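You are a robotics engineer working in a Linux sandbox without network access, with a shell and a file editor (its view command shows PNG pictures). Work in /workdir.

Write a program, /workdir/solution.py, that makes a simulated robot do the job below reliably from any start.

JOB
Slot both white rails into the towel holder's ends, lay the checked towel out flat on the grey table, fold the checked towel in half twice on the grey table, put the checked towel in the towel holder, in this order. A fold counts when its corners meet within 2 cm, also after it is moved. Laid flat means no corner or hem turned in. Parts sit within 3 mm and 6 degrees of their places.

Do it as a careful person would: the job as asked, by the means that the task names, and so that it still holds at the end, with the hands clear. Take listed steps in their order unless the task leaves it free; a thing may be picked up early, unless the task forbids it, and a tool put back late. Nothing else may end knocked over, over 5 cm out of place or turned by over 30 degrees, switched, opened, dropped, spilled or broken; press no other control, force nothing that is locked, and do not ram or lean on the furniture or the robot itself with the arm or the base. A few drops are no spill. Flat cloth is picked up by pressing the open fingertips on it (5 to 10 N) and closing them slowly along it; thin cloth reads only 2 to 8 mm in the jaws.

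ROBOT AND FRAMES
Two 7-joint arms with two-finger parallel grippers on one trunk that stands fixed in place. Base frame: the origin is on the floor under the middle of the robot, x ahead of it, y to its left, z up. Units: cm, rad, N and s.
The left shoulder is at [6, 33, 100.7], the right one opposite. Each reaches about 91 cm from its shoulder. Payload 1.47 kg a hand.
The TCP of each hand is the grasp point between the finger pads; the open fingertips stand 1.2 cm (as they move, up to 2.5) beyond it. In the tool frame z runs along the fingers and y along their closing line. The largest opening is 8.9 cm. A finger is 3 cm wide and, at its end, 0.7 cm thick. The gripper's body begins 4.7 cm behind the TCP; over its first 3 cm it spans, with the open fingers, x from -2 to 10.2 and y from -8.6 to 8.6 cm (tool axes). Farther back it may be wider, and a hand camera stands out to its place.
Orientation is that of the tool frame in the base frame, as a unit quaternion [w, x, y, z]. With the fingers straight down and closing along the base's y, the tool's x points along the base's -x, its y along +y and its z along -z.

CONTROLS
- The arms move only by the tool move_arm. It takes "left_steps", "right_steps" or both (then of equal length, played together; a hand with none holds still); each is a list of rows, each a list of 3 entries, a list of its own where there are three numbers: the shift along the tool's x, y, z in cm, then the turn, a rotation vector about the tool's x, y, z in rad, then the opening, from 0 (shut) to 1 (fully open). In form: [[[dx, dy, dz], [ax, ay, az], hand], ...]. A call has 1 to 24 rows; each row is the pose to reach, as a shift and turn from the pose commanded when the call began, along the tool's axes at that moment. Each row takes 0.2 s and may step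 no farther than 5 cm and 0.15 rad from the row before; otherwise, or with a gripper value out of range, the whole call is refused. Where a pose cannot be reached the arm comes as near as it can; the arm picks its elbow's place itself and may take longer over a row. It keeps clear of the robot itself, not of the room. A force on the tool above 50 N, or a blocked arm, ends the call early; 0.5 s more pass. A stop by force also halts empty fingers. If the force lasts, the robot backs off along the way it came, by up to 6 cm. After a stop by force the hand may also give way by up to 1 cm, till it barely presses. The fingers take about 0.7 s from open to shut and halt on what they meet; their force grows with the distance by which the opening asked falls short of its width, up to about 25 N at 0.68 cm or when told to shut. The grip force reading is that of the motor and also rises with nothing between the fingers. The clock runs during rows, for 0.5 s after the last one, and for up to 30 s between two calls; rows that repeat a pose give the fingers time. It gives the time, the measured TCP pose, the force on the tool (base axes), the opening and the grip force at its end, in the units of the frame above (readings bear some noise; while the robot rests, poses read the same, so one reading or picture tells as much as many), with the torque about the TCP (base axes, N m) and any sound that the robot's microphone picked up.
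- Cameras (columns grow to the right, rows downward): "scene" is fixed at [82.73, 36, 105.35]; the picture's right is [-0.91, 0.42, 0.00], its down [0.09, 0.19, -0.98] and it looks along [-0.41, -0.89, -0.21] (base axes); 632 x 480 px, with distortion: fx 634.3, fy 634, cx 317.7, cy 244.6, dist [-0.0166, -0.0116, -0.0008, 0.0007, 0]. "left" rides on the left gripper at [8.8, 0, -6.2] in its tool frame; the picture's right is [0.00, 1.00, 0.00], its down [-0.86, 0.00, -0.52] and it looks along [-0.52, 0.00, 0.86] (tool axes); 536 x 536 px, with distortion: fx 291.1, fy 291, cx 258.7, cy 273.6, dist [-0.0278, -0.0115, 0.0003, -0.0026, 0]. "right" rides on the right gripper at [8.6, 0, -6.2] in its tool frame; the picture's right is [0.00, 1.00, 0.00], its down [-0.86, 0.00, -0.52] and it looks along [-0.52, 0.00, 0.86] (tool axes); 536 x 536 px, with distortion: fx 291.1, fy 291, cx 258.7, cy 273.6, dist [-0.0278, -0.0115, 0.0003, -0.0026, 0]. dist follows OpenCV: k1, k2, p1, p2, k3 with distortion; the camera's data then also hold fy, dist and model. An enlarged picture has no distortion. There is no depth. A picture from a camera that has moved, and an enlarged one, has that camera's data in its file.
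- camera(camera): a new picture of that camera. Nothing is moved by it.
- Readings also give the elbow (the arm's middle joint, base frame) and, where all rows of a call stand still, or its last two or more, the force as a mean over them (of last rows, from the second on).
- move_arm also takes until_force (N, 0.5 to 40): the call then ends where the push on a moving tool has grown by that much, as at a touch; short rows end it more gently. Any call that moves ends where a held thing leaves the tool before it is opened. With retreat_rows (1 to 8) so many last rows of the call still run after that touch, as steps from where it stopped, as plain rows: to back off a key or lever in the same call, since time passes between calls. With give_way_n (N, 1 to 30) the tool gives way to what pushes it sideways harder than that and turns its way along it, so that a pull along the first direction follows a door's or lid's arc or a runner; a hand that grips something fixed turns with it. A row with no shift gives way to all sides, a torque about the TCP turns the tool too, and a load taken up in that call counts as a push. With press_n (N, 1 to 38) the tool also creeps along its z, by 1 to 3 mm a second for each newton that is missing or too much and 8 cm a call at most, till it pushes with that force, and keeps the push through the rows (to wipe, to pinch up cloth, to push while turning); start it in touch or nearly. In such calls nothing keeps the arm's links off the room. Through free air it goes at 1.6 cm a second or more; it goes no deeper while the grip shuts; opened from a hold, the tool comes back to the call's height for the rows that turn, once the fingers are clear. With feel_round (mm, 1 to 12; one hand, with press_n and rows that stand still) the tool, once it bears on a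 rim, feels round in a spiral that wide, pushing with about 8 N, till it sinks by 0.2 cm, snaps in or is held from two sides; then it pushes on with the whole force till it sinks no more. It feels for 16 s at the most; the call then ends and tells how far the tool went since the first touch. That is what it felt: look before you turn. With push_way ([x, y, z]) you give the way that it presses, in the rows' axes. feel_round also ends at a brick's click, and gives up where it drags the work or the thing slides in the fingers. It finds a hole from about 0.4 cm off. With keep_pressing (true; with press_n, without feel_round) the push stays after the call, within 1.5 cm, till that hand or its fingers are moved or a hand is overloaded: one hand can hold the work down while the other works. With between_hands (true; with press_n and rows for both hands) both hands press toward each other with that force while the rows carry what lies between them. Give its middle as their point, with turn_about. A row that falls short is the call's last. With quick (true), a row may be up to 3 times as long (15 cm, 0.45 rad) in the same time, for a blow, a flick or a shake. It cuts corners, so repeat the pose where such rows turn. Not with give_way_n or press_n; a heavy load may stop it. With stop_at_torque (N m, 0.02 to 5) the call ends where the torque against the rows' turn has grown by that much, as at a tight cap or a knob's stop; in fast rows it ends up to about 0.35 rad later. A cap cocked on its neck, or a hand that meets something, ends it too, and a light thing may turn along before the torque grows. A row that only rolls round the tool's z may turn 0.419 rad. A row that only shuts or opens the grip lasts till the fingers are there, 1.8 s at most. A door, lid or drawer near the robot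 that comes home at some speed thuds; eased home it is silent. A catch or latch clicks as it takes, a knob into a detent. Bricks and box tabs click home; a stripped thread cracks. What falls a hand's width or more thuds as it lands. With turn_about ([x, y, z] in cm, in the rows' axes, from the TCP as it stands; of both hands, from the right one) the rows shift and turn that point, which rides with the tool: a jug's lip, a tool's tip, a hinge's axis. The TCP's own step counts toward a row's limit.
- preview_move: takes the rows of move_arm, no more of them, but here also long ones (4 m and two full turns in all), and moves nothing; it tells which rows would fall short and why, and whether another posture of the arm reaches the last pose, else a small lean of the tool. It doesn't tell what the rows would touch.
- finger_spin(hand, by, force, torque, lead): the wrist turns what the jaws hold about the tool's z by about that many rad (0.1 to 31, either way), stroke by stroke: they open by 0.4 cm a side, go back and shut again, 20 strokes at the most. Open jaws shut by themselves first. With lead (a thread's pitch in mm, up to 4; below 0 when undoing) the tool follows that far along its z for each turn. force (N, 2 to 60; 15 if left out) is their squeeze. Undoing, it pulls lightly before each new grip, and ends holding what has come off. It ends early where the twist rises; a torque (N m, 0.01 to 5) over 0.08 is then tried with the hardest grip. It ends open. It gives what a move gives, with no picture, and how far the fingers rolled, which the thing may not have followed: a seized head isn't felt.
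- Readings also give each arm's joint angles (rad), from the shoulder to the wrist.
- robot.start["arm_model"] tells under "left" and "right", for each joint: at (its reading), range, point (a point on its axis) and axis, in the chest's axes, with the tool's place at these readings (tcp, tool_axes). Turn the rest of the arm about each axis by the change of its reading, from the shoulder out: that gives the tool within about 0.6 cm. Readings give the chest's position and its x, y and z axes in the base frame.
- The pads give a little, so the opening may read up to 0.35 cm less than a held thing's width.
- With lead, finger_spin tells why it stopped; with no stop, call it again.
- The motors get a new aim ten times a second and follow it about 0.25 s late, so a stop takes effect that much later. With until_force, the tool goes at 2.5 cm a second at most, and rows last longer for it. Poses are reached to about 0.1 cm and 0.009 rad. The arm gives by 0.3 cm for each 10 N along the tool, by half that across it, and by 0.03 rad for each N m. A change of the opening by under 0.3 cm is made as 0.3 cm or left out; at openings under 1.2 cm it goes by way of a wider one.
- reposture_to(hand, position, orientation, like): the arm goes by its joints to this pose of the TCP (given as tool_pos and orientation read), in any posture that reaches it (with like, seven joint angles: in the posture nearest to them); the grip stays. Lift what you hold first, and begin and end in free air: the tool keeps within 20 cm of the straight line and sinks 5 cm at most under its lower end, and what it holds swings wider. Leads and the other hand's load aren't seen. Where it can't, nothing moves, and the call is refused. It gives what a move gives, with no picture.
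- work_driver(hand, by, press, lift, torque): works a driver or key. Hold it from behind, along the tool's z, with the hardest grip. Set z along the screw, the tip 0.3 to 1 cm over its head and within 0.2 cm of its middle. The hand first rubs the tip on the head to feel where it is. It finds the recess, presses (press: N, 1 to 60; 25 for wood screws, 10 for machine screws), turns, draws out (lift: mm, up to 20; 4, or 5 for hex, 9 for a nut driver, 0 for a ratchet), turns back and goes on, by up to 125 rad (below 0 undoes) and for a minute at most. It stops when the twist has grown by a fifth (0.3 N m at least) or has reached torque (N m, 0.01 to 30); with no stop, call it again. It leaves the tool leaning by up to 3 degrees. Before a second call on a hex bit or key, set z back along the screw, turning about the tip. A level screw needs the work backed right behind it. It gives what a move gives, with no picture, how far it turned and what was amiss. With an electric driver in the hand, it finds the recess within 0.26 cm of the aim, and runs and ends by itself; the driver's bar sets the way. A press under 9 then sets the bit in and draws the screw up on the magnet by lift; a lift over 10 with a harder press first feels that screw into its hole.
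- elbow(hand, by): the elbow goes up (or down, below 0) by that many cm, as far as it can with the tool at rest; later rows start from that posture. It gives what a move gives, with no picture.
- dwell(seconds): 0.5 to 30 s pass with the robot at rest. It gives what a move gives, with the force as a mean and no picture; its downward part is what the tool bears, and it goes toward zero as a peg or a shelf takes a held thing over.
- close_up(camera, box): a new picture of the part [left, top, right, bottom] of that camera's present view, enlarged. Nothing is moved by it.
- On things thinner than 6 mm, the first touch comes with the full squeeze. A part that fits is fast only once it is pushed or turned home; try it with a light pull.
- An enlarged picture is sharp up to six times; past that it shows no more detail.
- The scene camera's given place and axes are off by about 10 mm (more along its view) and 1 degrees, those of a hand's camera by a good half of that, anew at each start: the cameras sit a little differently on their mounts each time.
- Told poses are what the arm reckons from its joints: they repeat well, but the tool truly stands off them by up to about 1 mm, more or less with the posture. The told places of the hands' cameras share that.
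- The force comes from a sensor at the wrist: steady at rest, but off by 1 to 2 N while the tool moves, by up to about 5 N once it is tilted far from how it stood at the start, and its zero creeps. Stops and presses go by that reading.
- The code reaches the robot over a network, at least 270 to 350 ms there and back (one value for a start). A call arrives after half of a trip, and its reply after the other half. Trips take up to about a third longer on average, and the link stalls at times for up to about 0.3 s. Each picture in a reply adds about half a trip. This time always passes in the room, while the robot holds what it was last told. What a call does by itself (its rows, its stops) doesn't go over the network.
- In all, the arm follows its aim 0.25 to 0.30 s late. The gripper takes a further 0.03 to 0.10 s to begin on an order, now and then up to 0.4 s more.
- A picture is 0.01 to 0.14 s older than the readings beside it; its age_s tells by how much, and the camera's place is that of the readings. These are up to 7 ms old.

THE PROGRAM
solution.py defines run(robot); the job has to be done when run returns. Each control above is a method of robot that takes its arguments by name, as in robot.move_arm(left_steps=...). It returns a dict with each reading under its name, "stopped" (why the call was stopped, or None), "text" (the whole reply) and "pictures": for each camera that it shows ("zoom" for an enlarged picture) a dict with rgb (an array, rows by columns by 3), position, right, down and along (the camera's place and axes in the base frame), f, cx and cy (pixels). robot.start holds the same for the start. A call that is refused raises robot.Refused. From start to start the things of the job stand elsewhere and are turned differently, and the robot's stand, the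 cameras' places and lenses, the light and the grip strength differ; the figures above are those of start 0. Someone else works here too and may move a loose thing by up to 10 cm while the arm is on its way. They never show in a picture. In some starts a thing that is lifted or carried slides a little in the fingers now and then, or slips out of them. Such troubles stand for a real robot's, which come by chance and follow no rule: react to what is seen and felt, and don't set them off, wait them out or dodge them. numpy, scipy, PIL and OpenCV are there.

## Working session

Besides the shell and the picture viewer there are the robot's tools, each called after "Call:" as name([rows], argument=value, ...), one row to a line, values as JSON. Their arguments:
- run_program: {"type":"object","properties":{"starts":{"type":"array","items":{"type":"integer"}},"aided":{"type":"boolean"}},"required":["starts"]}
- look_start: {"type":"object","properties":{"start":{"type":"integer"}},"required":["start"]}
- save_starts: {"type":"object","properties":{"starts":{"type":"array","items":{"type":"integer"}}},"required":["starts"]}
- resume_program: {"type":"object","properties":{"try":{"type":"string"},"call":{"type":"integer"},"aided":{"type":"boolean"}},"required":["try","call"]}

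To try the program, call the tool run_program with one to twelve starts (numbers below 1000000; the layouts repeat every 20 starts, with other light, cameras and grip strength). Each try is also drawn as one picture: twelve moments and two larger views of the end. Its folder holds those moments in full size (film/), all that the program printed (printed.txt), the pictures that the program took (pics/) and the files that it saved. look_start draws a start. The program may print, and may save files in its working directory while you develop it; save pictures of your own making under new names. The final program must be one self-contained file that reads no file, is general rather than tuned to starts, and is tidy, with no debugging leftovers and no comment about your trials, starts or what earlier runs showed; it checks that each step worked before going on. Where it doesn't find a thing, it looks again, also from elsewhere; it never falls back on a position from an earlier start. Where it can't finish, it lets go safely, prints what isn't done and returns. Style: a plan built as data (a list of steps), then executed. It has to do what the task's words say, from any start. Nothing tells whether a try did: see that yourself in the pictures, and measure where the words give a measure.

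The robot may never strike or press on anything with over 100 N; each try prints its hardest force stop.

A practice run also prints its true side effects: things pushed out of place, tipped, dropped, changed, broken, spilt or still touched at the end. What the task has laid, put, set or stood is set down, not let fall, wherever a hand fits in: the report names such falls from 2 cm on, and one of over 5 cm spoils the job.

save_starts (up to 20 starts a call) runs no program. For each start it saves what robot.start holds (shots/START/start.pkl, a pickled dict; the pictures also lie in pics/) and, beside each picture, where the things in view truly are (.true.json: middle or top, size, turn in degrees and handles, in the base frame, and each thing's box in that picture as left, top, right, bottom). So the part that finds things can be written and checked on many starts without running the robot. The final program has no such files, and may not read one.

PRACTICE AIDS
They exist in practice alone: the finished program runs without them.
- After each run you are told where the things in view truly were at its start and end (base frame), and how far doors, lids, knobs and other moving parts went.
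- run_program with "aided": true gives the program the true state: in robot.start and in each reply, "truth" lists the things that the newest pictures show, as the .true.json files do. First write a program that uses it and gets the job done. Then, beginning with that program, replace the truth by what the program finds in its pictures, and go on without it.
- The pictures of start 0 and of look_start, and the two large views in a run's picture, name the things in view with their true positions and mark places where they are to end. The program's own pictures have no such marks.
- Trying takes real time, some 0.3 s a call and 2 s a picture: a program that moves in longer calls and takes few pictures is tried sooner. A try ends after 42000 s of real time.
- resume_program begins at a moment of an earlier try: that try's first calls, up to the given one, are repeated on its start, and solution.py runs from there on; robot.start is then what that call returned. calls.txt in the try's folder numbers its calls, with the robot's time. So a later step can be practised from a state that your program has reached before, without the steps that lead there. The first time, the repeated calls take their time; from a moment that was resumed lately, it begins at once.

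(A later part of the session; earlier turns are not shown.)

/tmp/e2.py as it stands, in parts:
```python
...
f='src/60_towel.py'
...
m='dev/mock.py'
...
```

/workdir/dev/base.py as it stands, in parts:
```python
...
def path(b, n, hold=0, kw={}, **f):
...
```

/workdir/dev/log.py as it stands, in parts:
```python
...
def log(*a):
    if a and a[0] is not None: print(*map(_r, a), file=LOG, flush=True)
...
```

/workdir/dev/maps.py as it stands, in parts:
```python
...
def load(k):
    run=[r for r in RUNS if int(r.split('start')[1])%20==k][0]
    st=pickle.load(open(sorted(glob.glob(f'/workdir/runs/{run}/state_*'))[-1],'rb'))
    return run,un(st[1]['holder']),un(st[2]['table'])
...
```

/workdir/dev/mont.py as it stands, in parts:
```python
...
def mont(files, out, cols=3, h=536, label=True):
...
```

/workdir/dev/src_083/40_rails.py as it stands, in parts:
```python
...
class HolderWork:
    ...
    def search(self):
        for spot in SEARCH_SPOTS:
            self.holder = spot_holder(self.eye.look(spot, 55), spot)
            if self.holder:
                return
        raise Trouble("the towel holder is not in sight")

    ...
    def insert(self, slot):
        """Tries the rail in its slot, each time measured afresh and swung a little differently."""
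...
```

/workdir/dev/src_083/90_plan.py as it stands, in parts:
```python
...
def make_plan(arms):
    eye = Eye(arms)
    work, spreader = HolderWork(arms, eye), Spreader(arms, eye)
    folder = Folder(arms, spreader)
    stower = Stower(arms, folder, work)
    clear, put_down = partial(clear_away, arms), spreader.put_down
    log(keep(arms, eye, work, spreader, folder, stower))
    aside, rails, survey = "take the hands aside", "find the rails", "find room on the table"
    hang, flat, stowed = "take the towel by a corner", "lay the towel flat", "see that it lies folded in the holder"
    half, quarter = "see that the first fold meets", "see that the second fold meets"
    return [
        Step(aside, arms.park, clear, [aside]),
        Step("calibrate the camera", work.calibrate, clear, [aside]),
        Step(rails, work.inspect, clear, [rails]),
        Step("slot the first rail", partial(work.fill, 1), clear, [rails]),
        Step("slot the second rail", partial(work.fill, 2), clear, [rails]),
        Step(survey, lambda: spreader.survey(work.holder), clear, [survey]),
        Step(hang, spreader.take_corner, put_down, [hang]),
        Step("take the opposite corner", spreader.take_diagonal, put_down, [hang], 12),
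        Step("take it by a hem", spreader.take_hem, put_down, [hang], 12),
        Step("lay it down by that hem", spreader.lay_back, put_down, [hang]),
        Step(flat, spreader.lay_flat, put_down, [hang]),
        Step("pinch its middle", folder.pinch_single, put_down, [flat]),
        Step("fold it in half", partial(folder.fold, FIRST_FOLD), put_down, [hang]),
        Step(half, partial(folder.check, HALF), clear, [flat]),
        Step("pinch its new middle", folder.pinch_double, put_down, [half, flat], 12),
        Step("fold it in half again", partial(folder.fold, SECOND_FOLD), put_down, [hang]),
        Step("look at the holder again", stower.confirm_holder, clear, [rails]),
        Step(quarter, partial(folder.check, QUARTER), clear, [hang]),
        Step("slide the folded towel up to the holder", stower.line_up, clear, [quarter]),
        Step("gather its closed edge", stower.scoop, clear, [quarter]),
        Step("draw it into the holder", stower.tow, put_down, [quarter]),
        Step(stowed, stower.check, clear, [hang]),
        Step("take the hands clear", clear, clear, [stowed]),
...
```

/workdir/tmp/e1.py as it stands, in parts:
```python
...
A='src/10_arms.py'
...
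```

```bash
cd /workdir; ls runs | grep -E '^08[2-4]'; for d in runs/082_*; do echo == $d; grep -E 'VARIANT|DRAW|TROUBLE' $d/log.txt | cut -c1-190 | head -14; done | head -150
```

```text
082_start260
082_start261
082_start262
082_start263
082_start264
082_start265
082_start266
082_start267
082_start268
082_start272
082_start273
082_start274
083_start263
084_start280
084_start281
084_start282
084_start283
084_start285
084_start286
084_start287
084_start288
084_start290
084_start293
084_start294
084_start297
== runs/082_start260
VARIANT 0
DRAW right 0 ids [1, 2, 0, 3] near T,L far T,L [ 0.01  0.1   0.04 -0.  ] reach [16.8  17.2  16.72 16.05] [4.77, 0.51]
DRAW lifted ids [1, 2, 0, 3] near T,L far T,L [0.32 0.32 0.23 0.19] reach [16.5  16.98 16.53 15.86] [4.77, 0.51]
DRAW left 5.0 ids [1, 2, 0, 3] near T,L far T,L [0.74 0.79 0.27 0.18] reach [15.76 16.19 16.26 15.68] [4.95, 0.51]
DRAW left 3.8 ids [1, 2, 0, 3] near T,L far T,L [1.4  1.4  0.78 0.82] reach [15.1  15.58 15.75 15.04] [3.72, 0.51]
DRAW left 2.7 ids [1, 2, 0, 3] near T,L far T,L [1.92 1.97 1.47 1.51] reach [14.58 15.02 15.06 14.35] [2.67, 0.51]
DRAW left shut ids [1, 2, 0, 3] near T,L far T,L [3.05 2.18 2.03 1.66] reach [13.44 14.8  14.5  14.21] [0.72, 0.51]
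TROUBLE Trouble("the towel's corners do not meet")
TROUBLE Trouble('the towel does not hang from a corner')
== runs/082_start261
TROUBLE Slipped('stopped in row 15 (right hand): the held thing left the tool; the commanded pose is now the measured one')
TROUBLE Trouble("the towel's far hem does not lie open")
== runs/082_start262
VARIANT 2
DRAW right 1.4 ids [1, 2, 0, 3] near T,L far T,L [ 0.01  0.01 -0.12 -0.07] reach [16.59 16.81 16.95 16.53] [4.83, 1.25]
DRAW right shut ids [1, 2, 0, 3] near T,L far T,L [ 0.04  0.04 -0.1  -0.04] reach [16.56 16.78 16.92 16.5 ] [4.83, 0.27]
DRAW lifted ids [1, 2, 0, 3] near T,L far T,L [ 0.07  0.07 -0.02 -0.04] reach [16.53 16.75 16.84 16.51] [4.83, 0.27]
TROUBLE Missed('the jaws do not catch the lower layer')
TROUBLE Trouble("the towel's corners do not meet")
== runs/082_start263
TROUBLE Trouble('the rail and its slot could not be made out')
TROUBLE Trouble('the towel does not come to lie flat')
== runs/082_start264
TROUBLE Trouble('the corners in hand do not end one hem')
TROUBLE Trouble('the corners in hand do not end one hem')
TROUBLE Trouble('no corner lies next to the held one')
== runs/082_start265
TROUBLE Trouble('no corner lies next to the held one')
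VARIANT 2
DRAW right 1.4 ids [3, 0, 2, 1] near T,L far T,L [-0.01 -0.01  0.01  0.01] reach [16.52 17.   17.01 16.54] [4.81, 1.2]
DRAW right shut ids [3, 0, 2, 1] near T,L far T,L [-0.04 -0.04  0.04  0.04] reach [16.56 17.04 16.97 16.51] [4.81, 0.29]
DRAW lifted ids [3, 0, 2, 1] near T,L far T,L [-0.03 -0.03  0.06  0.11] reach [16.54 17.02 16.95 16.44] [4.81, 0.29]
TROUBLE Missed('the jaws do not catch the lower layer')
TROUBLE Trouble("the towel's corners do not meet")
== runs/082_start266
TROUBLE Slipped('stopped in row 17 (right hand): the held thing left the tool; the commanded pose is now the measured one')
VARIANT 0
DRAW right 0 ids [1, 2, 0, 3] near T,L far T,L [0.05 0.01 0.08 0.04] reach [16.85 17.07 16.45 16.08] [4.83, 0.51]
DRAW lifted ids [1, 2, 0, 3] near T,L far T,L [0.23 0.23 0.24 0.24] reach [16.67 16.85 16.3  15.89] [4.83, 0.51]
DRAW left 5.0 ids [1, 2, 0, 3] near T,L far T,L [0.92 0.92 0.27 0.27] reach [15.76 15.93 16.02 15.62] [4.77, 0.51]
DRAW left 3.8 ids [1, 2, 0, 3] near T,L far T,L [1.48 1.48 0.82 0.82] reach [15.19 15.36 15.47 15.07] [3.65, 0.51]
DRAW left 2.7 ids [1, 2, 0, 3] near T,L far T,L [2.19 2.19 1.51 1.51] reach [14.49 14.66 14.79 14.38] [2.43, 0.51]
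DRAW left shut ids [1, 2, 0, 3] near T,L far T,L [2.62 2.53 2.29 2.29] reach [14.05 14.31 14.   13.6 ] [1.25, 0.51]
DRAW undone ids [1, 2, 0, 3] near T,L far T,L [1.06 1.06 0.68 0.68] reach [15.62 15.79 15.62 15.21] [4.8, 0.51]
DRAW left 3.6 ids [1, 2, 0, 3] near T,L far T,L [1.71 1.71 1.   1.  ] reach [14.97 15.14 15.29 14.89] [3.55, 0.51]
DRAW left 2.4 ids [1, 2, 0, 3] near T,L far T,L [2.36 2.36 1.69 1.69] reach [14.31 14.49 14.6  14.2 ] [2.24, 0.51]
DRAW left 1.3 ids [1, 2, 0, 3] near T,L far T,L [2.93 2.84 2.2  2.2 ] reach [13.74 14.01 14.1  13.69] [1.28, 0.51]
DRAW left 0 ids [1, 2, 0, 3] near T,L far T,L [3.42 2.97 2.52 2.52] reach [13.26 13.88 13.77 13.37] [0.45, 0.51]
TROUBLE Trouble("the towel's corners do not meet")
== runs/082_start267
VARIANT 1
DRAW right 0 ids [1, 2, 0, 3] near T,L far T,L [0.02 0.02 0.01 0.01] reach [16.17 16.7  17.4  16.5 ] [4.79, 0.37]
DRAW lifted ids [1, 2, 0, 3] near T,L far T,L [0.27 0.23 0.26 0.18] reach [15.93 16.49 17.15 16.33] [4.79, 0.37]
DRAW left 3.6 ids [1, 2, 0, 3] near T,L far T,L [0.57 0.57 0.36 0.36] reach [15.35 15.92 16.79 15.97] [3.64, 0.37]
DRAW left 2.4 ids [1, 2, 0, 3] near T,L far T,L [1.19 1.1  1.04 0.81] reach [14.73 15.39 16.11 15.52] [2.45, 0.37]
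DRAW left 1.3 ids [1, 2, 0, 3] near T,L far T,L [1.99 1.81 1.36 1.  ] reach [13.94 14.69 15.79 15.34] [1.39, 0.37]
DRAW left 0 ids [1, 2, 0, 3] near T,L far T,L [2.61 2.29 1.91 1.45] reach [13.32 14.2  15.24 14.89] [0.65, 0.37]
TROUBLE Trouble("the towel's corners do not meet")
== runs/082_start268
TROUBLE Trouble('the corners in hand do not end one hem')
TROUBLE Trouble('the towel could not be brought into view')
== runs/082_start272
TROUBLE Trouble('no corner lies next to the held one')
VARIANT 0
DRAW right 0 ids [3, 0, 2, 1] near T,L far T,L [-0.02 -0.02  0.06  0.06] reach [16.51 16.69 16.82 16.23] [4.84, 0.53]
DRAW lifted ids [3, 0, 2, 1] near T,L far T,L [0.11 0.16 0.11 0.16] reach [16.38 16.52 16.76 16.14] [4.84, 0.53]
DRAW left 5.0 ids [3, 0, 2, 1] near T,L far T,L [0.99 0.95 0.18 0.09] reach [15.39 15.57 16.59 16.05] [5.08, 0.53]
DRAW left 3.8 ids [3, 0, 2, 1] near T,L far T,L [1.58 1.53 0.8  0.71] reach [14.81 14.99 15.96 15.43] [3.85, 0.53]
DRAW left 2.7 ids [3, 0, 2, 1] near T,L far T,L [1.94 1.89 1.42 1.33] reach [14.44 14.62 15.34 14.81] [2.73, 0.53]
DRAW left shut ids [3, 0, 2, 1] near T,L far T,L [3.02 2.16 1.91 1.69] reach [13.37 14.35 14.86 14.45] [0.68, 0.53]
TROUBLE Trouble('move_arm was refused: row 1 steps farther than a row can; nothing moved')
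TROUBLE Trouble('move_arm was refused: row 1 steps farther than a row can; nothing moved')
== runs/082_start273
TROUBLE Trouble('no corner lies next to the held one')
TROUBLE Slipped('stopped in row 19 (left hand): the held thing left the tool; the commanded pose is now the measured one')
VARIANT 1
DRAW right 0 ids [2, 1, 3, 0] near T,L far T,L [ 0.1   0.01 -0.02 -0.01] reach [16.87 16.57 16.74 16.73] [4.82, 0.58]
DRAW lifted ids [2, 1, 3, 0] near T,L far T,L [0.23 0.24 0.12 0.13] reach [16.74 16.34 16.6  16.59] [4.82, 0.58]
DRAW left 3.6 ids [2, 1, 3, 0] near T,L far T,L [0.74 0.63 0.39 0.39] reach [16.   15.71 16.21 16.2 ] [3.6, 0.58]
DRAW left 2.4 ids [2, 1, 3, 0] near T,L far T,L [1.37 1.27 1.16 1.15] reach [15.36 15.06 15.44 15.44] [2.38, 0.58]
DRAW left 1.3 ids [2, 1, 3, 0] near T,L far T,L [1.8  1.69 1.64 1.54] reach [14.94 14.65 14.96 15.05] [1.33, 0.58]
DRAW left 0 ids [2, 1, 3, 0] near T,L far T,L [1.9  1.8  2.31 1.92] reach [14.84 14.54 14.29 14.68] [0.79, 0.58]
TROUBLE Trouble("the towel's corners do not meet")
== runs/082_start274
TROUBLE Trouble('the corners in hand do not end one hem')
TROUBLE Trouble('the corners in hand do not end one hem')
```

```bash
cd /workdir; for s in 260 266 272 267 273; do echo == $s; ls runs/082_start$s/pics | grep left | grep png | tr '\n' ' '; echo; grep -A3 -E 'STEP fold it in half again' runs/082_start$s/log.txt | cut -c1-220; grep -A30 -E 'STEP fold it in half again' runs/082_start$s/log.txt | grep TRUTH | cut -c1-220 | head -5; done; cat dev/mont.py
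```

```text
== 260
000_left.png 211_left.png 214_left.png 217_left.png 220_left.png 223_left.png 
STEP fold it in half again 498.0
spot [ 56.   -10.37] 0.0 0.79 [11.0, 10.0, 2.0] [78. 71. 54. 44. 49.]
spot [ 60.   -10.37] 0.0 3.36 [11.0, 10.0, 2.0] [81. 75. 57. 48. 53.]
spot [ 56.   -14.37] 0.0 3.52 [12.0, 12.5, 6.0] [79. 71. 56. 43. 50.]
   TRUTH [[0.8, -0.8, 4.8], [-0.2, 1.3, 6.1], [-0.5, -0.1, 3.6], [-0.2, -0.4, 4.1]] [59.67 -7.6 ] 0.06 95.1 pairs [1.3 2.9 2.7 0.7 1.9 2.6]
   TRUTH [[1.5, 1.0, 5.2], [-1.9, -0.1, 4.1], [-0.0, -0.3, 2.3], [0.5, -0.5, 3.6]] [78.03  1.82] 0.09 92.5 pairs [2.4 2.6 3.7 1.4 3.5 2.5]
   TRUTH [[-0.2, 0.6, 0.8], [-1.6, 0.5, 0.1], [1.0, -0.4, 0.1], [0.8, -0.8, 0.3]] [62.4   1.88] 0.26 77.4 pairs [1.8 2.8 1.6 0.5 1.7 2.7]
== 266
000_left.png 230_left.png 233_left.png 236_left.png 239_left.png 242_left.png 249_left.png 252_left.png 255_left.png 258_left.png 261_left.png 
STEP fold it in half again 556.8
spot [57.   -8.89] 0.0 0.83 [4.47, 4.0, 2.5] [78. 72. 54. 45. 50.]
spot [61.   -7.89] 4.0 2.56 [6.67, 3.5, 2.0] [80. 77. 56. 50. 54.]
spot [57.   -9.89] -8.0 3.54 [4.12, 4.61, 2.0] [81. 70. 55. 44. 50.]
   TRUTH [[1.0, -1.2, 6.0], [-0.4, 1.4, 5.9], [-0.8, 0.9, 3.8], [0.1, -1.1, 6.0]] [69.78  1.4 ] 0.06 96.0 pairs [0.9 2.2 3.  3.1 3.5 2.6]
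   TRUTH [[1.7, 1.0, 6.4], [-2.0, -0.6, 4.0], [-1.4, -0.6, 2.3], [1.6, 0.2, 5.7]] [78.78  3.4 ] 0.09 92.4 pairs [1.1 1.8 4.7 4.6 5.4 4.1]
   TRUTH [[-0.4, 0.6, 0.6], [-0.8, -0.0, 0.1], [1.8, -0.6, 0.2], [-0.7, 0.1, 0.4]] [62.48  4.03] 0.26 77.3 pairs [0.6 2.7 0.9 2.6 2.5 0.3]
== 272
000_left.png 275_left.png 278_left.png 281_left.png 284_left.png 287_left.png 
STEP fold it in half again 688.6
spot [59.    1.66] -4.0 0.0 [6.0, 8.14, 5.83] [77. 76. 50. 51. 51.]
spot [58.    3.66] -12.0 0.1 [6.96, 11.1, 5.15] [77. 73. 50. 51. 50.]
spot [59.    0.66] 4.0 0.21 [5.5, 6.8, 6.96] [75. 78. 50. 51. 51.]
   TRUTH [[-0.0, -0.2, 4.2], [0.2, -1.1, 4.2], [0.8, -1.1, 4.4], [-0.9, 2.3, 6.6]] [59.42  8.07] 0.06 95.2 pairs [3.6 0.6 0.9 4.4 1.2 4.3]
   TRUTH [[-0.2, -0.4, 2.5], [0.6, -0.3, 4.1], [1.5, 0.4, 4.8], [-1.9, 0.3, 4.4]] [81.7 12.1] 0.08 92.7 pairs [2.6 1.3 1.8 3.4 3.  2.6]
   TRUTH [[0.8, -0.3, 0.2], [0.5, -0.4, 0.9], [0.6, -0.3, 1.1], [-1.8, 0.9, 0.1]] [66.32 13.18] 0.25 77.1 pairs [2.9 0.2 0.8 2.9 0.9 2.8]
== 267
000_left.png 205_left.png 208_left.png 211_left.png 214_left.png 217_left.png 
STEP fold it in half again 493.1
spot [56.   -2.99] -8.0 0.0 [6.0, 12.18, 2.5] [77. 71. 50. 46. 48.]
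spot [58.   -3.99] 0.0 0.1 [5.0, 10.5, 3.35] [77. 74. 52. 48. 50.]
spot [56.   -6.99] -4.0 0.12 [6.18, 8.08, 4.61] [77. 71. 52. 45. 48.]
   TRUTH [[0.3, -0.6, 4.3], [0.3, 0.7, 5.8], [-0.4, 0.4, 3.8], [-0.2, -0.4, 3.8]] [64.1  -1.67] 0.06 95.4 pairs [0.7 2.1 2.  0.8 1.3 2.3]
   TRUTH [[1.1, 0.1, 5.0], [-1.0, 0.5, 4.4], [-0.4, -0.2, 2.6], [0.2, -0.4, 3.5]] [80.45  6.7 ] 0.09 92.4 pairs [1.8 2.1 2.3 1.1 2.8 1.8]
   TRUTH [[0.2, -0.2, 1.1], [-1.5, 1.2, 0.3], [0.6, -0.2, 0.1], [0.6, -0.6, 0.5]] [64.47  8.95] 0.26 76.9 pairs [0.8 2.5 2.3 0.6 1.1 2.8]
== 273
000_left.png 282_left.png 285_left.png 288_left.png 291_left.png 294_left.png 
STEP fold it in half again 705.4
spot [ 58.   -24.41] 4.0 27.92 [4.53, 3.0, 1.5] [85. 73. 65. 45. 56.]
spot [ 54.   -25.41] 0.0 28.22 [3.5, 3.5, 1.5] [83. 68. 63. 40. 53.]
spot [ 54.   -24.41] 8.0 33.24 [3.54, 2.0, 1.5] [80. 69. 62. 42. 53.]
   TRUTH [[-0.1, -0.6, 3.6], [-0.3, 0.2, 3.6], [0.2, 1.2, 4.0], [0.1, -0.8, 4.4]] [ 59.67 -20.85] 0.06 95.3 pairs [0.8 1.2 0.9 2.1 2.  1.4]
   TRUTH [[0.7, -0.4, 2.5], [-0.3, -0.2, 2.3], [-1.2, 0.2, 2.2], [0.8, 0.4, 4.1]] [ 78.7 -10.7] 0.08 92.1 pairs [1.8 1.  1.  2.8 2.  2.2]
   TRUTH [[0.6, -0.4, 0.7], [0.4, -0.1, 0.6], [-0.7, 0.4, 0.1], [-0.4, 0.0, 0.8]] [ 64.17 -11.53] 0.26 76.5 pairs [1.1 1.3 0.4 0.9 1.6 0.8]
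import sys, cv2, numpy as np, os
def mont(files, out, cols=3, h=536, label=True):
    ims=[]
    for f in files:
        im = cv2.imread(f) if isinstance(f,str) else f
        s=h/im.shape[0]; im=cv2.resize(im,None,fx=s,fy=s,interpolation=cv2.INTER_AREA if s<1 else cv2.INTER_CUBIC)
        if label and isinstance(f,str): cv2.putText(im,os.path.basename(f)[:-4],(4,16),0,0.5,(0,0,255),1,cv2.LINE_AA)
        ims.append(im)
    W=max(i.shape[1] for i in ims)
    ims=[cv2.copyMakeBorder(i[:h],0,h-min(h,i.shape[0]),0,W-i.shape[1],0) for i in ims]
    cols=min(cols,len(ims))
    while len(ims)%cols: ims.append(ims[0]*0)
    cv2.imwrite(out,np.vstack([np.hstack(ims[r:r+cols]) for r in range(0,len(ims),cols)]))
if __name__=='__main__':
    mont(sys.argv[4:], sys.argv[1], int(sys.argv[2]), int(sys.argv[3]))
```

```bash
cd /workdir; cat > dev/r1.py <<'E'
import sys, cv2, glob, numpy as np
sys.path.insert(0,'dev')
from mont import mont
ims=[]
for s in sys.argv[1:]:
    d, ids = s.split(':')
    fs=sorted(glob.glob(f'runs/{d}/pics/*_left.png'))[1:]
    for k in map(int, ids.split(',')):
        im=cv2.imread(fs[k])[170:400,110:410]
        im=cv2.resize(im,None,fx=1.3,fy=1.3,interpolation=cv2.INTER_CUBIC)
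        cv2.putText(im,d[-3:]+' '+fs[k][-12:-9],(4,16),0,0.5,(0,0,255),1,cv2.LINE_AA)
        ims.append(im)
mont(ims,'tmp/m.png',5,299)
E
python3 dev/r1.py 082_start260:0,1,2,3,4 082_start266:0,1,2,3,4 082_start272:0,1,2,3,4 082_start267:0,1,2,3,4 082_start273:0,1,2,3,4 && echo ok
```

```text
ok
```

View /workdir/tmp/m.png

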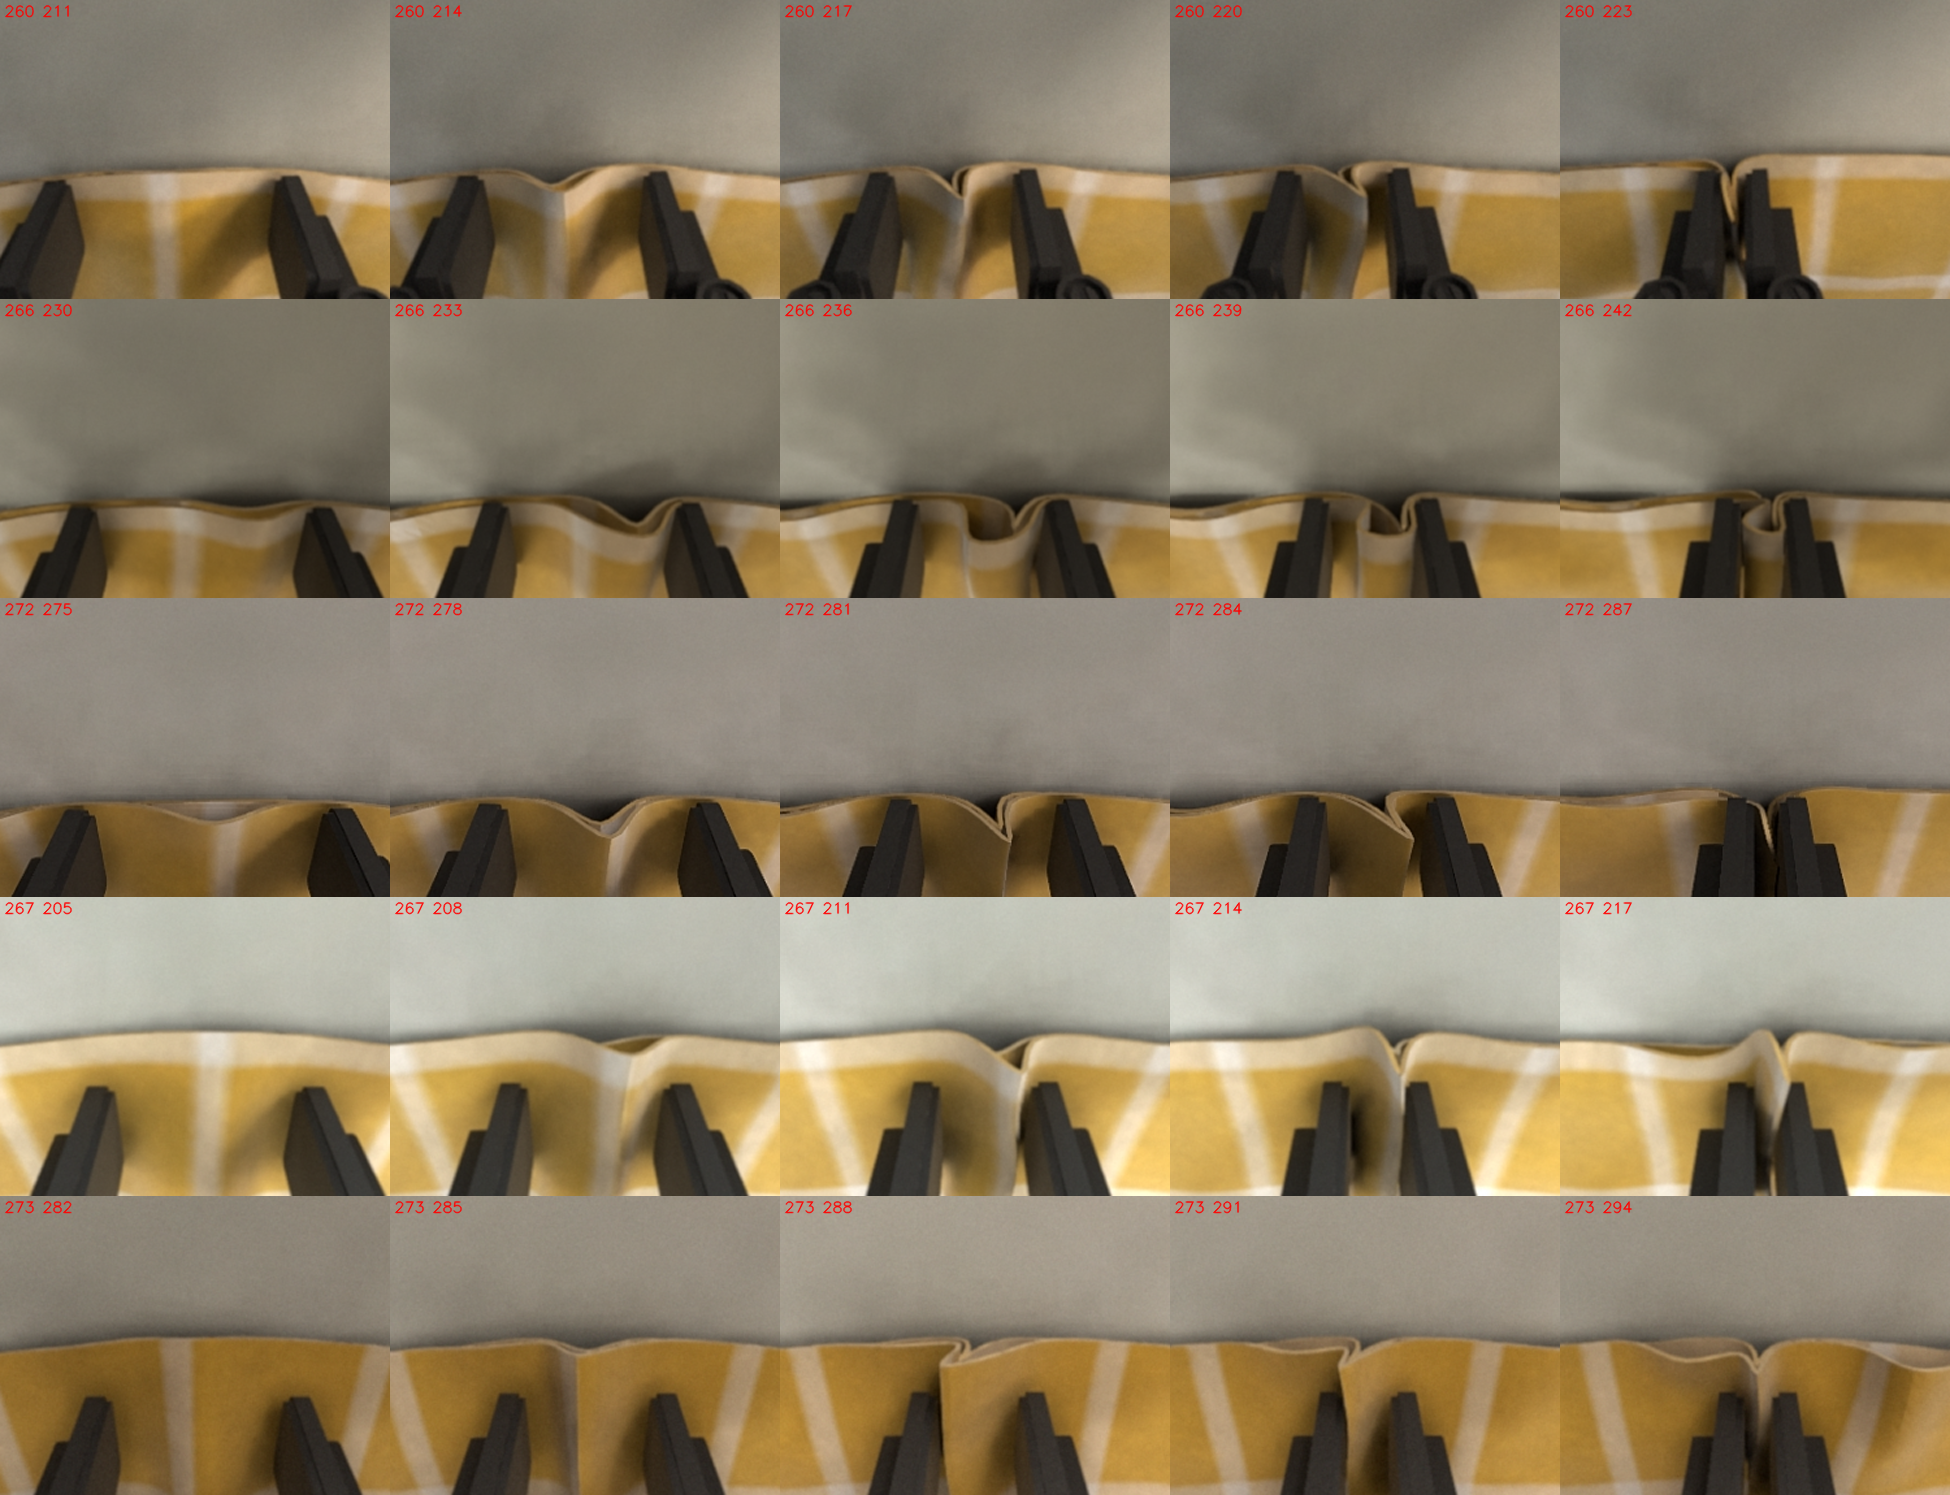

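```bash
cd /workdir; cat dev/c6.py; for r in 053 059 078 081 084; do python3 dev/c6.py $r; done 2>&1 | cut -c1-230
```

```text
import glob,re,sys,numpy as np
def tr(t):
    C=np.array(eval(re.search(r'TRUTH (\[\[.*?\]\])',t).group(1))); return C,float(re.search(r'\] ([\d.]+) ([\d.]+) pairs',t).group(2))
for d in sorted(sum([glob.glob(f'/workdir/runs/{a}*') for a in sys.argv[1:]],[])):
    L=open(d+'/log.txt').read().splitlines(); on=False; out=[]; half=''
    for i,l in enumerate(L):
        if l.startswith('STEP'):
            if 'new middle' in l:
                if out: print(d[-12:],' '.join(out))
                on=True; out=[half]
            elif 'again' not in l and 'second fold' not in l: on=False
            step=l
        if l.startswith('folded') and 'first fold' in step and 'TRUTH' in L[i+1]: half='h'+'/'.join(L[i+1].split('pairs [')[1].split()[:2])
        if not on: continue
        if l.startswith('VARIANT'): out.append('V'+l[-1])
        if l.startswith('pinch'): out.append(l.split("'")[1][0].upper()+re.findall(r'\]\)?,? (\d\.\d+)',l)[0])
        if l.startswith('  moved'): out.append('m('+','.join(re.findall(r'\]\)?,? (\d\.\d+)',l))+')')
        if l.startswith('folded') and 'TRUTH' in L[i+1]:
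            C,z=tr(L[i+1]); out.append('=> %.1f top %.1f'%(max(np.linalg.norm(a-b) for a in C for b in C),z-74))
        if l.startswith('TROUBLE'): out.append('!'+l[8:40])
    if out: print(d[-12:],' '.join(out))
053_start141 h1.4/0.9 R0.41 m(0.41) L0.65 m(0.55,0.41) m(0.53,0.41) m(0.41,0.41) => 3.6 top 2.9
053_start142 h0.9/3.3 R0.5 m(0.5) L0.68 m(0.43,0.5) m(0.43,0.5) m(0.5,0.5) => 2.1 top 1.6
053_start144 h0.4/1.2 R0.55 m(0.55) L0.24 m(0.24,0.55) m(0.24,0.55) m(0.24,0.4) => 21.7 top 4.5 !Trouble("the towel's corners do 
053_start146 h0.8/0.6 R0.4 m(0.23) L0.23 m(0.23,0.23) m(0.23,0.23) m(0.23,0.29) => 28.0 top 5.0 !Trouble("the towel's corners do 
053_start148 h0.8/2.7 R0.24 m(0.24) L0.24 m(0.24,0.24) m(0.24,0.24) m(0.24,0.24) => 24.3 top 6.4 !Trouble("the towel's corners do 
053_start158 h0.6/0.6 R0.53 m(0.53) L0.53 m(0.47,0.53) m(0.47,0.53) m(0.47,0.53) => 2.1 top 1.8
059_start200 h0.6/0.5 R0.43 m(0.43) L0.48 m(0.48,0.43) m(0.43,0.41) m(0.43,0.41) => 1.8 top 2.1
059_start202 h0.4/0.6 R0.59 m(0.59) L0.51 m(0.41,0.59) m(0.41,0.59) m(0.41,0.41) => 1.7 top 1.6
059_start206 h1./1. R0.6 m(0.6) L0.52 m(0.52,0.6) m(0.48,0.6) m(0.48,0.4) => 2.3 top 1.7
059_start211 h0.9/0.3 R0.39 m(0.39) L0.55 m(0.55,0.39) m(0.53,0.39) m(0.53,0.37) => 1.9 top 1.7
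059_start214 h1./0.8 R0.53 m(0.53) L0.53 m(0.53,0.53) m(0.49,0.53) m(0.49,0.49) => 2.9 top 2.0
078_start221 h0.6/0.4 R0.45 m(0.45) L0.63 m(0.59,0.45) m(0.45,0.38) m(0.45,0.38) !Trouble('the towel could not be 
078_start227 h0.6/0.2 R0.57 m(0.53) L0.46 m(0.23,0.53) m(0.23,0.49) m(0.23,0.49) => 21.8 top 4.5 !Trouble("the towel's corners do 
078_start228 h0.5/0.2 R0.52 m(0.52) L0.52 m(0.52,0.52) m(0.43,0.49) m(0.43,0.49) => 1.1 top 2.1
078_start230 h2.6/4.4 R0.81 m(0.28) L0.36 L0.36 L0.59 m(0.28,0.28) m(0.28,0.28) !OutOfReach('left hand out of rea m(0.28) m(0.25) m(0.25)
078_start231 h0.9/0.6 R0.45 m(0.45) L0.4 m(0.25,0.45) m(0.25,0.4) !OutOfReach('left hand out of rea m(0.25) m(0.25) m(0.25)
078_start235 h1./0.2 R0.53 m(0.53) L0.72 m(0.72,0.53) m(0.6,0.48) m(0.6,0.48) => 1.3 top 1.4
081_start242 h0.3/0.2 R0.46 m(0.23) m(0.23) !Missed('the jaws do not catch th
081_start243 h0.7/0.4 R0.59 m(0.59) L0.59 m(0.59,0.59) m(0.43,0.4) m(0.43,0.4) => 1.4 top 2.0
081_start244 h0.5/0.2 R0.56 m(0.56) L0.45 L1.29 m(1.29,0.56) m(1.12,0.48) m(1.12,0.48) => 22.1 top 5.0 !Trouble("the towel's corners do 
081_start245 h0.7/0.4 R0.33 m(0.33) m(0.33) !Missed('the jaws do not catch th
081_start245 h0.7/0.3 R0.33 m(0.33) m(0.33) !Missed('the jaws do not catch th
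081_start247 h0.6/0.9 R0.53 m(0.53) L0.71 m(0.53,0.53) m(0.44,0.48) m(0.44,0.48) => 1.3 top 1.8
081_start250 h0.9/0.6 R0.44 m(0.44) L0.8 m(0.52,0.44) m(0.48,0.4) m(0.48,0.4) => 1.7 top 1.6
084_start280 h1.1/1.2 R0.39 m(0.39) L0.31 L0.59 m(0.28,0.39) !Slipped('the lower layer has lef m(0.28) m(0.28) m(0.28)
084_start282 h0.9/2.2 R0.6 m(0.6) L0.24 L0.32 L1.28 m(0.6) !Missed('the jaws do not catch th
084_start282 h2.3/2.1 R1.28 m(1.28) L0.48 m(0.48,1.28) !Slipped('stopped in row 3 (right m(0.36) m(0.36) m(0.36)
084_start283 h0.7/0.5 R0.55 m(0.55) L0.53 m(0.53,0.55) m(0.45,0.53) m(0.45,0.53) => 1.5 top 2.2
084_start285 h1./0.5 R0.24 m(0.24) m(0.24) !Missed('the jaws do not catch th
084_start285 h0.9/0.5 R0.32 m(0.32) m(0.32) !Missed('the jaws do not catch th
084_start286 h2.7/1.3 R0.23 m(0.23) m(0.23) !Missed('the jaws do not catch th
084_start286 h2.7/1.2 R0.23 m(0.23) m(0.23) !Missed('the jaws do not catch th
084_start287 h0.4/0.6 R0.37 m(0.37) L0.37 m(0.22,0.37) !Slipped('the lower layer has lef m(0.22) m(0.22) m(0.22)
084_start288 h1.1/1.1 R0.6 m(0.56) L0.56 m(0.23,0.56) !Slipped('the lower layer has lef m(0.23) m(0.23) m(0.23)
084_start290 h0.9/0.2 R0.41 m(0.41) L0.41 m(0.24,0.41) !Slipped('the lower layer has lef m(0.24) m(0.24) m(0.24)
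084_start294 h1.2/2.7 R0.51 m(0.51) L0.35 L0.45 m(0.26,0.51) !Slipped('the lower layer has lef m(0.26) m(0.26) m(0.26)
084_start297 h0.7/0.6 R0.51 m(0.51) L0.57 m(0.24,0.51) !Slipped('the lower layer has lef m(0.24) m(0.24) m(0.24)
```

```bash
cd /workdir; cat > dev/r2.py <<'E'
import glob,re,sys,numpy as np
seen=set()
for d in sorted(glob.glob('/workdir/runs/0[5-8]*')):
    try: L=open(d+'/log.txt').read().splitlines()
    except: continue
    for l in L:
        m=re.search(r'TRUTH (\[\[.*?\]\])',l)
        if not m: continue
        C=np.array(eval(m.group(1)))
        if C.shape!=(4,3): continue
        for k in range(4):
            a,o,b=C[(k+1)%4],C[(k+2)%4],C[(k+3)%4]
            if max(a[2],o[2],b[2])>0.25: continue
            la,lb=sorted([np.linalg.norm(a-o),np.linalg.norm(b-o)])
            if la<32.7 or lb<47.0: continue
            ideal=a+b-o; e=C[k]-ideal
            u=(o-b)/np.linalg.norm(o-b); v=(o-a)/np.linalg.norm(o-a)
            if np.linalg.norm(o-b)<40: u,v=v,u
            dd=np.linalg.norm(e[:2]); z=e[2]
            if np.linalg.norm(e)>1 and (d,k) not in seen:
                seen.add((d,k)); print(d[-12:],k,'sides %.1f %.1f'%(la,lb),'along len %.2f across %.2f z %.2f rho %.2f'%(e@u,e@v,z,(dd**2+z**2)/(2*dd)))
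E
python3 dev/r2.py
```

```text
050_start120 1 sides 33.7 47.1 along len 2.00 across 2.35 z -0.10 rho 1.53
050_start130 0 sides 33.8 47.2 along len 0.27 across 2.00 z 0.00 rho 1.00
050_start130 1 sides 33.8 47.0 along len -0.18 across 2.00 z 0.00 rho 1.00
053_start158 1 sides 33.3 47.0 along len 0.16 across 1.92 z -0.20 rho 0.97
058_start190 0 sides 33.4 47.2 along len 2.81 across 3.06 z -0.20 rho 2.02
059_start206 0 sides 33.0 47.3 along len -0.13 across 1.35 z 0.20 rho 0.69
059_start206 1 sides 33.0 47.4 along len 0.17 across 1.35 z -0.20 rho 0.69
078_start220 0 sides 33.3 47.7 along len 0.56 across 1.63 z 0.10 rho 0.86
078_start220 1 sides 33.3 47.2 along len -0.50 across 1.63 z -0.10 rho 0.86
078_start233 0 sides 33.6 47.2 along len 1.40 across 0.65 z 0.10 rho 0.76
078_start233 3 sides 33.0 47.2 along len 1.40 across -0.59 z -0.10 rho 0.76
078_start238 0 sides 32.9 47.5 along len 0.84 across 1.36 z 0.20 rho 0.80
081_start244 0 sides 33.4 47.3 along len 1.46 across 1.01 z 0.00 rho 0.87
082_start273 1 sides 33.3 47.0 along len 0.71 across 0.91 z 1.30 rho 1.31
```

```bash
cd /workdir; for d in runs/084_*; do echo == $d; grep -E 'STEP|TROUBLE' $d/log.txt | sed -e 's/STEP //' -e 's/TROUBLE /!!/' | cut -c1-75 | awk '{printf "%s | ", $0} END {print ""}' | sed -e 's/take the hands aside.*find room on the table/rails/' -e 's/take the towel by a corner/A/g' -e 's/take the opposite corner/C/g' -e 's/take it by a hem/hem/g' -e 's/lay it down by that hem/back/g' -e 's/lay the towel flat/flat/g' -e 's/pinch its middle/p1/g' -e 's/fold it in half again/F2/g' -e 's/fold it in half/F1/g' -e 's/see that the first fold meets/half/g' -e 's/pinch its new middle/p2/g' -e 's/\.[0-9] |/ |/g'; done
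```

```text
== runs/084_start280
rails 220 | A 228 | C 257 | hem 298 | !!Slipped('stopped in row 11 (right hand): the held thing left the tool; th | A 339 | C 398 | hem 457 | back 513 | flat 536 | p1 889 | F1 909 | half 944 | p2 950 | F2 995 | !!Slipped('the lower layer has left the jaws') | 
== runs/084_start281
rails 118 | A 125 | C 152 | hem 191 | !!Trouble('no corner lies next to the held one') | A 263 | C 356 | hem 391 | back 505 | flat 530 | !!Trouble("the towel's far hem does not lie open") | A 552 | C 573 | hem 617 | back 675 | flat 698 | !!Trouble("the towel's far hem does not lie open") | A 713 | C 734 | hem 769 | !!Trouble('no corner lies next to the held one') | A 845 | C 871 | hem 934 | back 1007 | 
== runs/084_start282
rails 114 | A 122 | C 142 | hem 183 | back 236 | flat 259 | p1 592 | F1 607 | half 643 | p2 648 | !!Missed('the jaws do not catch the lower layer') | half 728 | p2 732 | F2 763 | !!Slipped('stopped in row 3 (right hand): the held thing left the tool; the | A 836 | C 862 | !!Trouble('the towel does not hang from a corner') | 
== runs/084_start283
rails 115 | A 123 | C 144 | hem 186 | back 250 | flat 276 | p1 377 | F1 397 | half 432 | p2 437 | F2 468 | look at the holder again 500 | see that the second fold meets 502 | slide the folded towel up to the holder 511 | gather its closed edge 532 | !!Missed('the jaws did not catch the layers of the folded towel neatly') | see that the second fold meets 562 | !!Trouble("the towel's corners do not meet") | A 577 | C 635 | hem 669 | !!Trouble('no corner lies next to the held one') | A 745 | C 770 | hem 809 | !!Trouble('no corner lies next to the held one') | A 883 | C 909 | hem 943 | back 999 | 
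== runs/084_start285
rails 157 | A 165 | C 193 | hem 229 | back 286 | flat 309 | p1 411 | F1 434 | half 469 | p2 476 | !!Missed('the jaws do not catch the lower layer') | half 510 | p2 520 | !!Missed('the jaws do not catch the lower layer') | flat 551 | !!Trouble("the towel's far hem does not lie open") | A 564 | C 591 | hem 629 | back 687 | flat 711 | !!Trouble("the towel's far hem does not lie open") | A 728 | C 809 | hem 871 | back 931 | 
== runs/084_start286
rails 122 | A 129 | C 151 | hem 190 | back 289 | flat 313 | p1 469 | F1 490 | half 526 | p2 533 | !!Missed('the jaws do not catch the lower layer') | half 562 | p2 571 | !!Missed('the jaws do not catch the lower layer') | flat 603 | !!Trouble('move_arm was refused: row 14 steps farther than a row can; nothi | A 733 | C 760 | !!Trouble('the towel does not hang from a corner') | A 820 | C 842 | hem 880 | back 940 | 
== runs/084_start287
rails 363 | A 373 | C 400 | hem 464 | back 523 | flat 547 | p1 687 | F1 707 | half 739 | p2 745 | F2 776 | !!Slipped('the lower layer has left the jaws') | A 817 | C 882 | !!Trouble('the towel does not hang from a corner') | 
== runs/084_start288
rails 129 | A 139 | C 165 | hem 232 | back 295 | flat 319 | p1 426 | F1 447 | half 476 | p2 484 | F2 518 | !!Slipped('the lower layer has left the jaws') | A 563 | C 626 | hem 696 | !!Trouble('no corner lies next to the held one') | A 772 | C 795 | hem 836 | back 937 | 
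== runs/084_start290
rails 116 | A 123 | C 150 | hem 186 | back 241 | flat 266 | p1 375 | F1 394 | half 428 | p2 434 | F2 467 | !!Slipped('the lower layer has left the jaws') | A 510 | C 534 | !!Slipped('stopped in row 21 (left hand): the held thing left the tool; the | A 565 | C 590 | !!Trouble('the towel does not hang from a corner') | A 654 | C 744 | !!Trouble('the towel does not hang from a corner') | A 806 | C 833 | hem 873 | back 959 | 
== runs/084_start293
rails 238 | A 246 | C 281 | hem 326 | back 404 | flat 429 | !!Slipped('stopped in row 3 (right hand): the held thing left the tool; the | A 497 | C 560 | hem 599 | back 654 | flat 679 | !!Trouble("the towel's far hem does not lie open") | A 693 | C 715 | hem 801 | !!Trouble('no corner lies next to the held one') | A 875 | C 900 | hem 961 | back 1021 | 
== runs/084_start294
rails 117 | A 124 | C 157 | hem 196 | back 280 | flat 307 | p1 685 | F1 705 | half 740 | p2 747 | F2 800 | !!Slipped('the lower layer has left the jaws') | A 845 | C 871 | hem 906 | !!Trouble('the corners in hand do not end one hem') | 
== runs/084_start297
rails 125 | A 132 | C 157 | hem 212 | back 276 | flat 302 | p1 402 | F1 420 | half 454 | p2 461 | F2 496 | !!Slipped('the lower layer has left the jaws') | A 540 | C 641 | hem 676 | !!Trouble('no corner lies next to the held one') | A 751 | C 773 | !!Trouble('the towel does not hang from a corner') | A 839 | C 865 | !!Trouble('the towel does not hang from a corner') | 
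```

```bash
cd /workdir; cat runs/082_start272/pics/281_left.json | head -c 900; echo; sed -n 1,70p src/20_view.py
```

```text
{"position": [66.05, 11.65, 83.05], "right": [0.4694, -0.8829, 0.0075], "down": [-0.7609, -0.4003, 0.5107], "along": [-0.4479, -0.2454, -0.8597], "f": 291.1, "cx": 258.7, "cy": 273.6, "fy": 291.0, "dist": [-0.0278, -0.0115, 0.0003, -0.0026, 0], "model": "radial", "age_s": 0.109}
# ---------------------------------------------------------------- pictures

LENS = np.array([8.6, 0.0, -6.4])
CLEAR_TILT = 0.27
CLEAR_WAY = np.array([-math.sin(CLEAR_TILT), 0.0, math.cos(CLEAR_TILT)])


def tone(colours):
    red, green, blue = np.moveaxis(np.log(colours + 4.0), -1, 0)
    return np.stack([red - green, green - blue, green], axis=-1)


class View:
    """A picture of a hand camera. mount (a turn and a shift in the camera's axes) corrects its stated place."""

    def __init__(self, picture, mount, hand_open=True):
        self.hand_open = hand_open
        self.rgb = np.asarray(picture["rgb"])
        self.mount = mount
        self.stated_place = np.array(picture["position"], float)
        self.stated_axes = np.array([picture["right"], picture["down"], picture["along"]], float).T
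        self.focal = np.array([picture["f"], picture.get("fy", picture["f"])], float)
        self.middle = np.array([picture["cx"], picture["cy"]], float)
        self.dist = np.array(picture.get("dist", np.zeros(5)), float)
        tones = tone(self.rgb[:int(self.middle[1]):4, ::4].astype(np.float32)).reshape(-1, 3)
        pale = tones[(tones[:, 0] < 0.13) & (abs(tones[:, 1] - 0.1) < 0.17) & (tones[:, 2] > 4.4)]
        self.table_tone = np.median(pale if len(pale) else tones, axis=0)

    def pose(self, mount=None):
        mount = self.mount if mount is None else mount
        return (self.stated_place + self.stated_axes @ mount[3:],
                self.stated_axes @ Rotation.from_rotvec(mount[:3]).as_matrix())

    def project(self, points, mount=None):
        place, axes = self.pose(mount)
        local = (points - place) @ axes
        x, y = np.moveaxis(np.clip(local[..., :2] / np.maximum(local[..., 2:], 1e-3), -1.3, 1.3), -1, 0)
        k1, k2, p1, p2, k3 = self.dist
        r2 = x * x + y * y
        scale = 1 + r2 * (k1 + r2 * (k2 + r2 * k3))
        bent = np.stack([x * scale + 2 * p1 * x * y + p2 * (r2 + 2 * x * x),
                         y * scale + p1 * (r2 + 2 * y * y) + 2 * p2 * x * y], axis=-1)
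        return bent * self.focal + self.middle

    def clear(self, pixels):
        """Which pixels lie inside the picture and beside the hand."""
        height, width = self.rgb.shape[:2]
        x, y = np.moveaxis((pixels - self.middle) / self.focal, -1, 0)
        inside = (pixels > 2).all(-1) & (pixels[..., 0] < width - 3) & (pixels[..., 1] < height - 3)
        above, beside = (0.22, abs(x) < 0.27) if self.hand_open else (0.13, (abs(x) < 0.14) | (abs(x) > 0.42))
        return inside & ((y < above) | (beside & (y < 0.62)))

    def colours(self, pixels):
        pixels = pixels.astype(np.float32)
        return cv2.remap(self.rgb.astype(np.float32), pixels[..., 0], pixels[..., 1], cv2.INTER_LINEAR,
                         borderMode=cv2.BORDER_REPLICATE)

    def tones(self, points):
        """Redness, yellowness and lightness against the table at a grid of points, and which are in view."""
        pixels = self.project(points)
        return tone(self.colours(pixels)) - self.table_tone, self.clear(pixels)


class Eye:
    """The right hand's camera."""

    def __init__(self, arms):
        self.arms = arms
        self.mount = np.zeros(6)
```

```bash
cd /workdir; cat > dev/r3.py <<'E'
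# profile of the hem in the left camera: rectify onto the vertical plane through the hem
import sys, cv2, glob, json, numpy as np
sys.path.insert(0,'dev')
from mont import mont
def profile(f, v_hem=None, W=5.0, S=50):
    im=cv2.imread(f); j=json.load(open(f[:-4]+'.json'))
    P=np.array(j['position']); A=np.array([j['right'],j['down'],j['along']]).T; F=j['f']; c=np.array([j['cx'],j['cy']])
    hsv=cv2.cvtColor(im,cv2.COLOR_BGR2HSV).astype(float)
    vs=[]
    for u in (60,80,100,420,440,460):
        s=hsv[150:400,u-3:u+4,1].mean(1); base=np.median(s[:40]); k=np.argmax(s>base+30); vs.append((u,150+k))
    pts=[]
    for u,v in vs:
        d=A@np.r_[(np.array([u,v])-c)/F,1]; pts.append(P+d*(74.2-P[2])/d[2])
    o=np.median(pts,axis=0); r=A[:,0]*[1,1,0]; r/=np.linalg.norm(r); o=o+r*((P-o)@r); o[2]=74
    ys,zs=np.meshgrid(np.arange(-W,W,1/S),np.arange(3.5,-0.5,-1/S))
    X=o+ys[...,None]*r+zs[...,None]*np.array([0,0,1.]); l=(X-P)@A; uv=(l[...,:2]/l[...,2:]*F+c).astype(np.float32)
    out=cv2.remap(im,uv[...,0],uv[...,1],cv2.INTER_CUBIC)
    for y in range(-4,5):
        for z in range(0,4): cv2.circle(out,(int((y+W)*S),int((3.5-z)*S)),2,(255,0,0),-1)
    cv2.putText(out,f.split('/')[1][-3:]+' '+f[-12:-9],(4,16),0,0.5,(0,0,255),1,cv2.LINE_AA)
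    return out
if __name__=='__main__':
    ims=[]
    for s in sys.argv[1:]:
        d, ids = s.split(':')
        fs=sorted(glob.glob(f'runs/{d}/pics/*_left.png'))[1:]
        ims+=[profile(fs[k]) for k in map(int, ids.split(','))]
    mont(ims,'tmp/m.png',4,200)
E
python3 dev/r3.py 082_start260:1,2,3,4 082_start266:1,2,3,4 082_start266:6,7,8,9 082_start272:1,2,3,4 082_start267:1,2,3,4 082_start273:1,2,3,4 && echo ok
```

```text
ok
```

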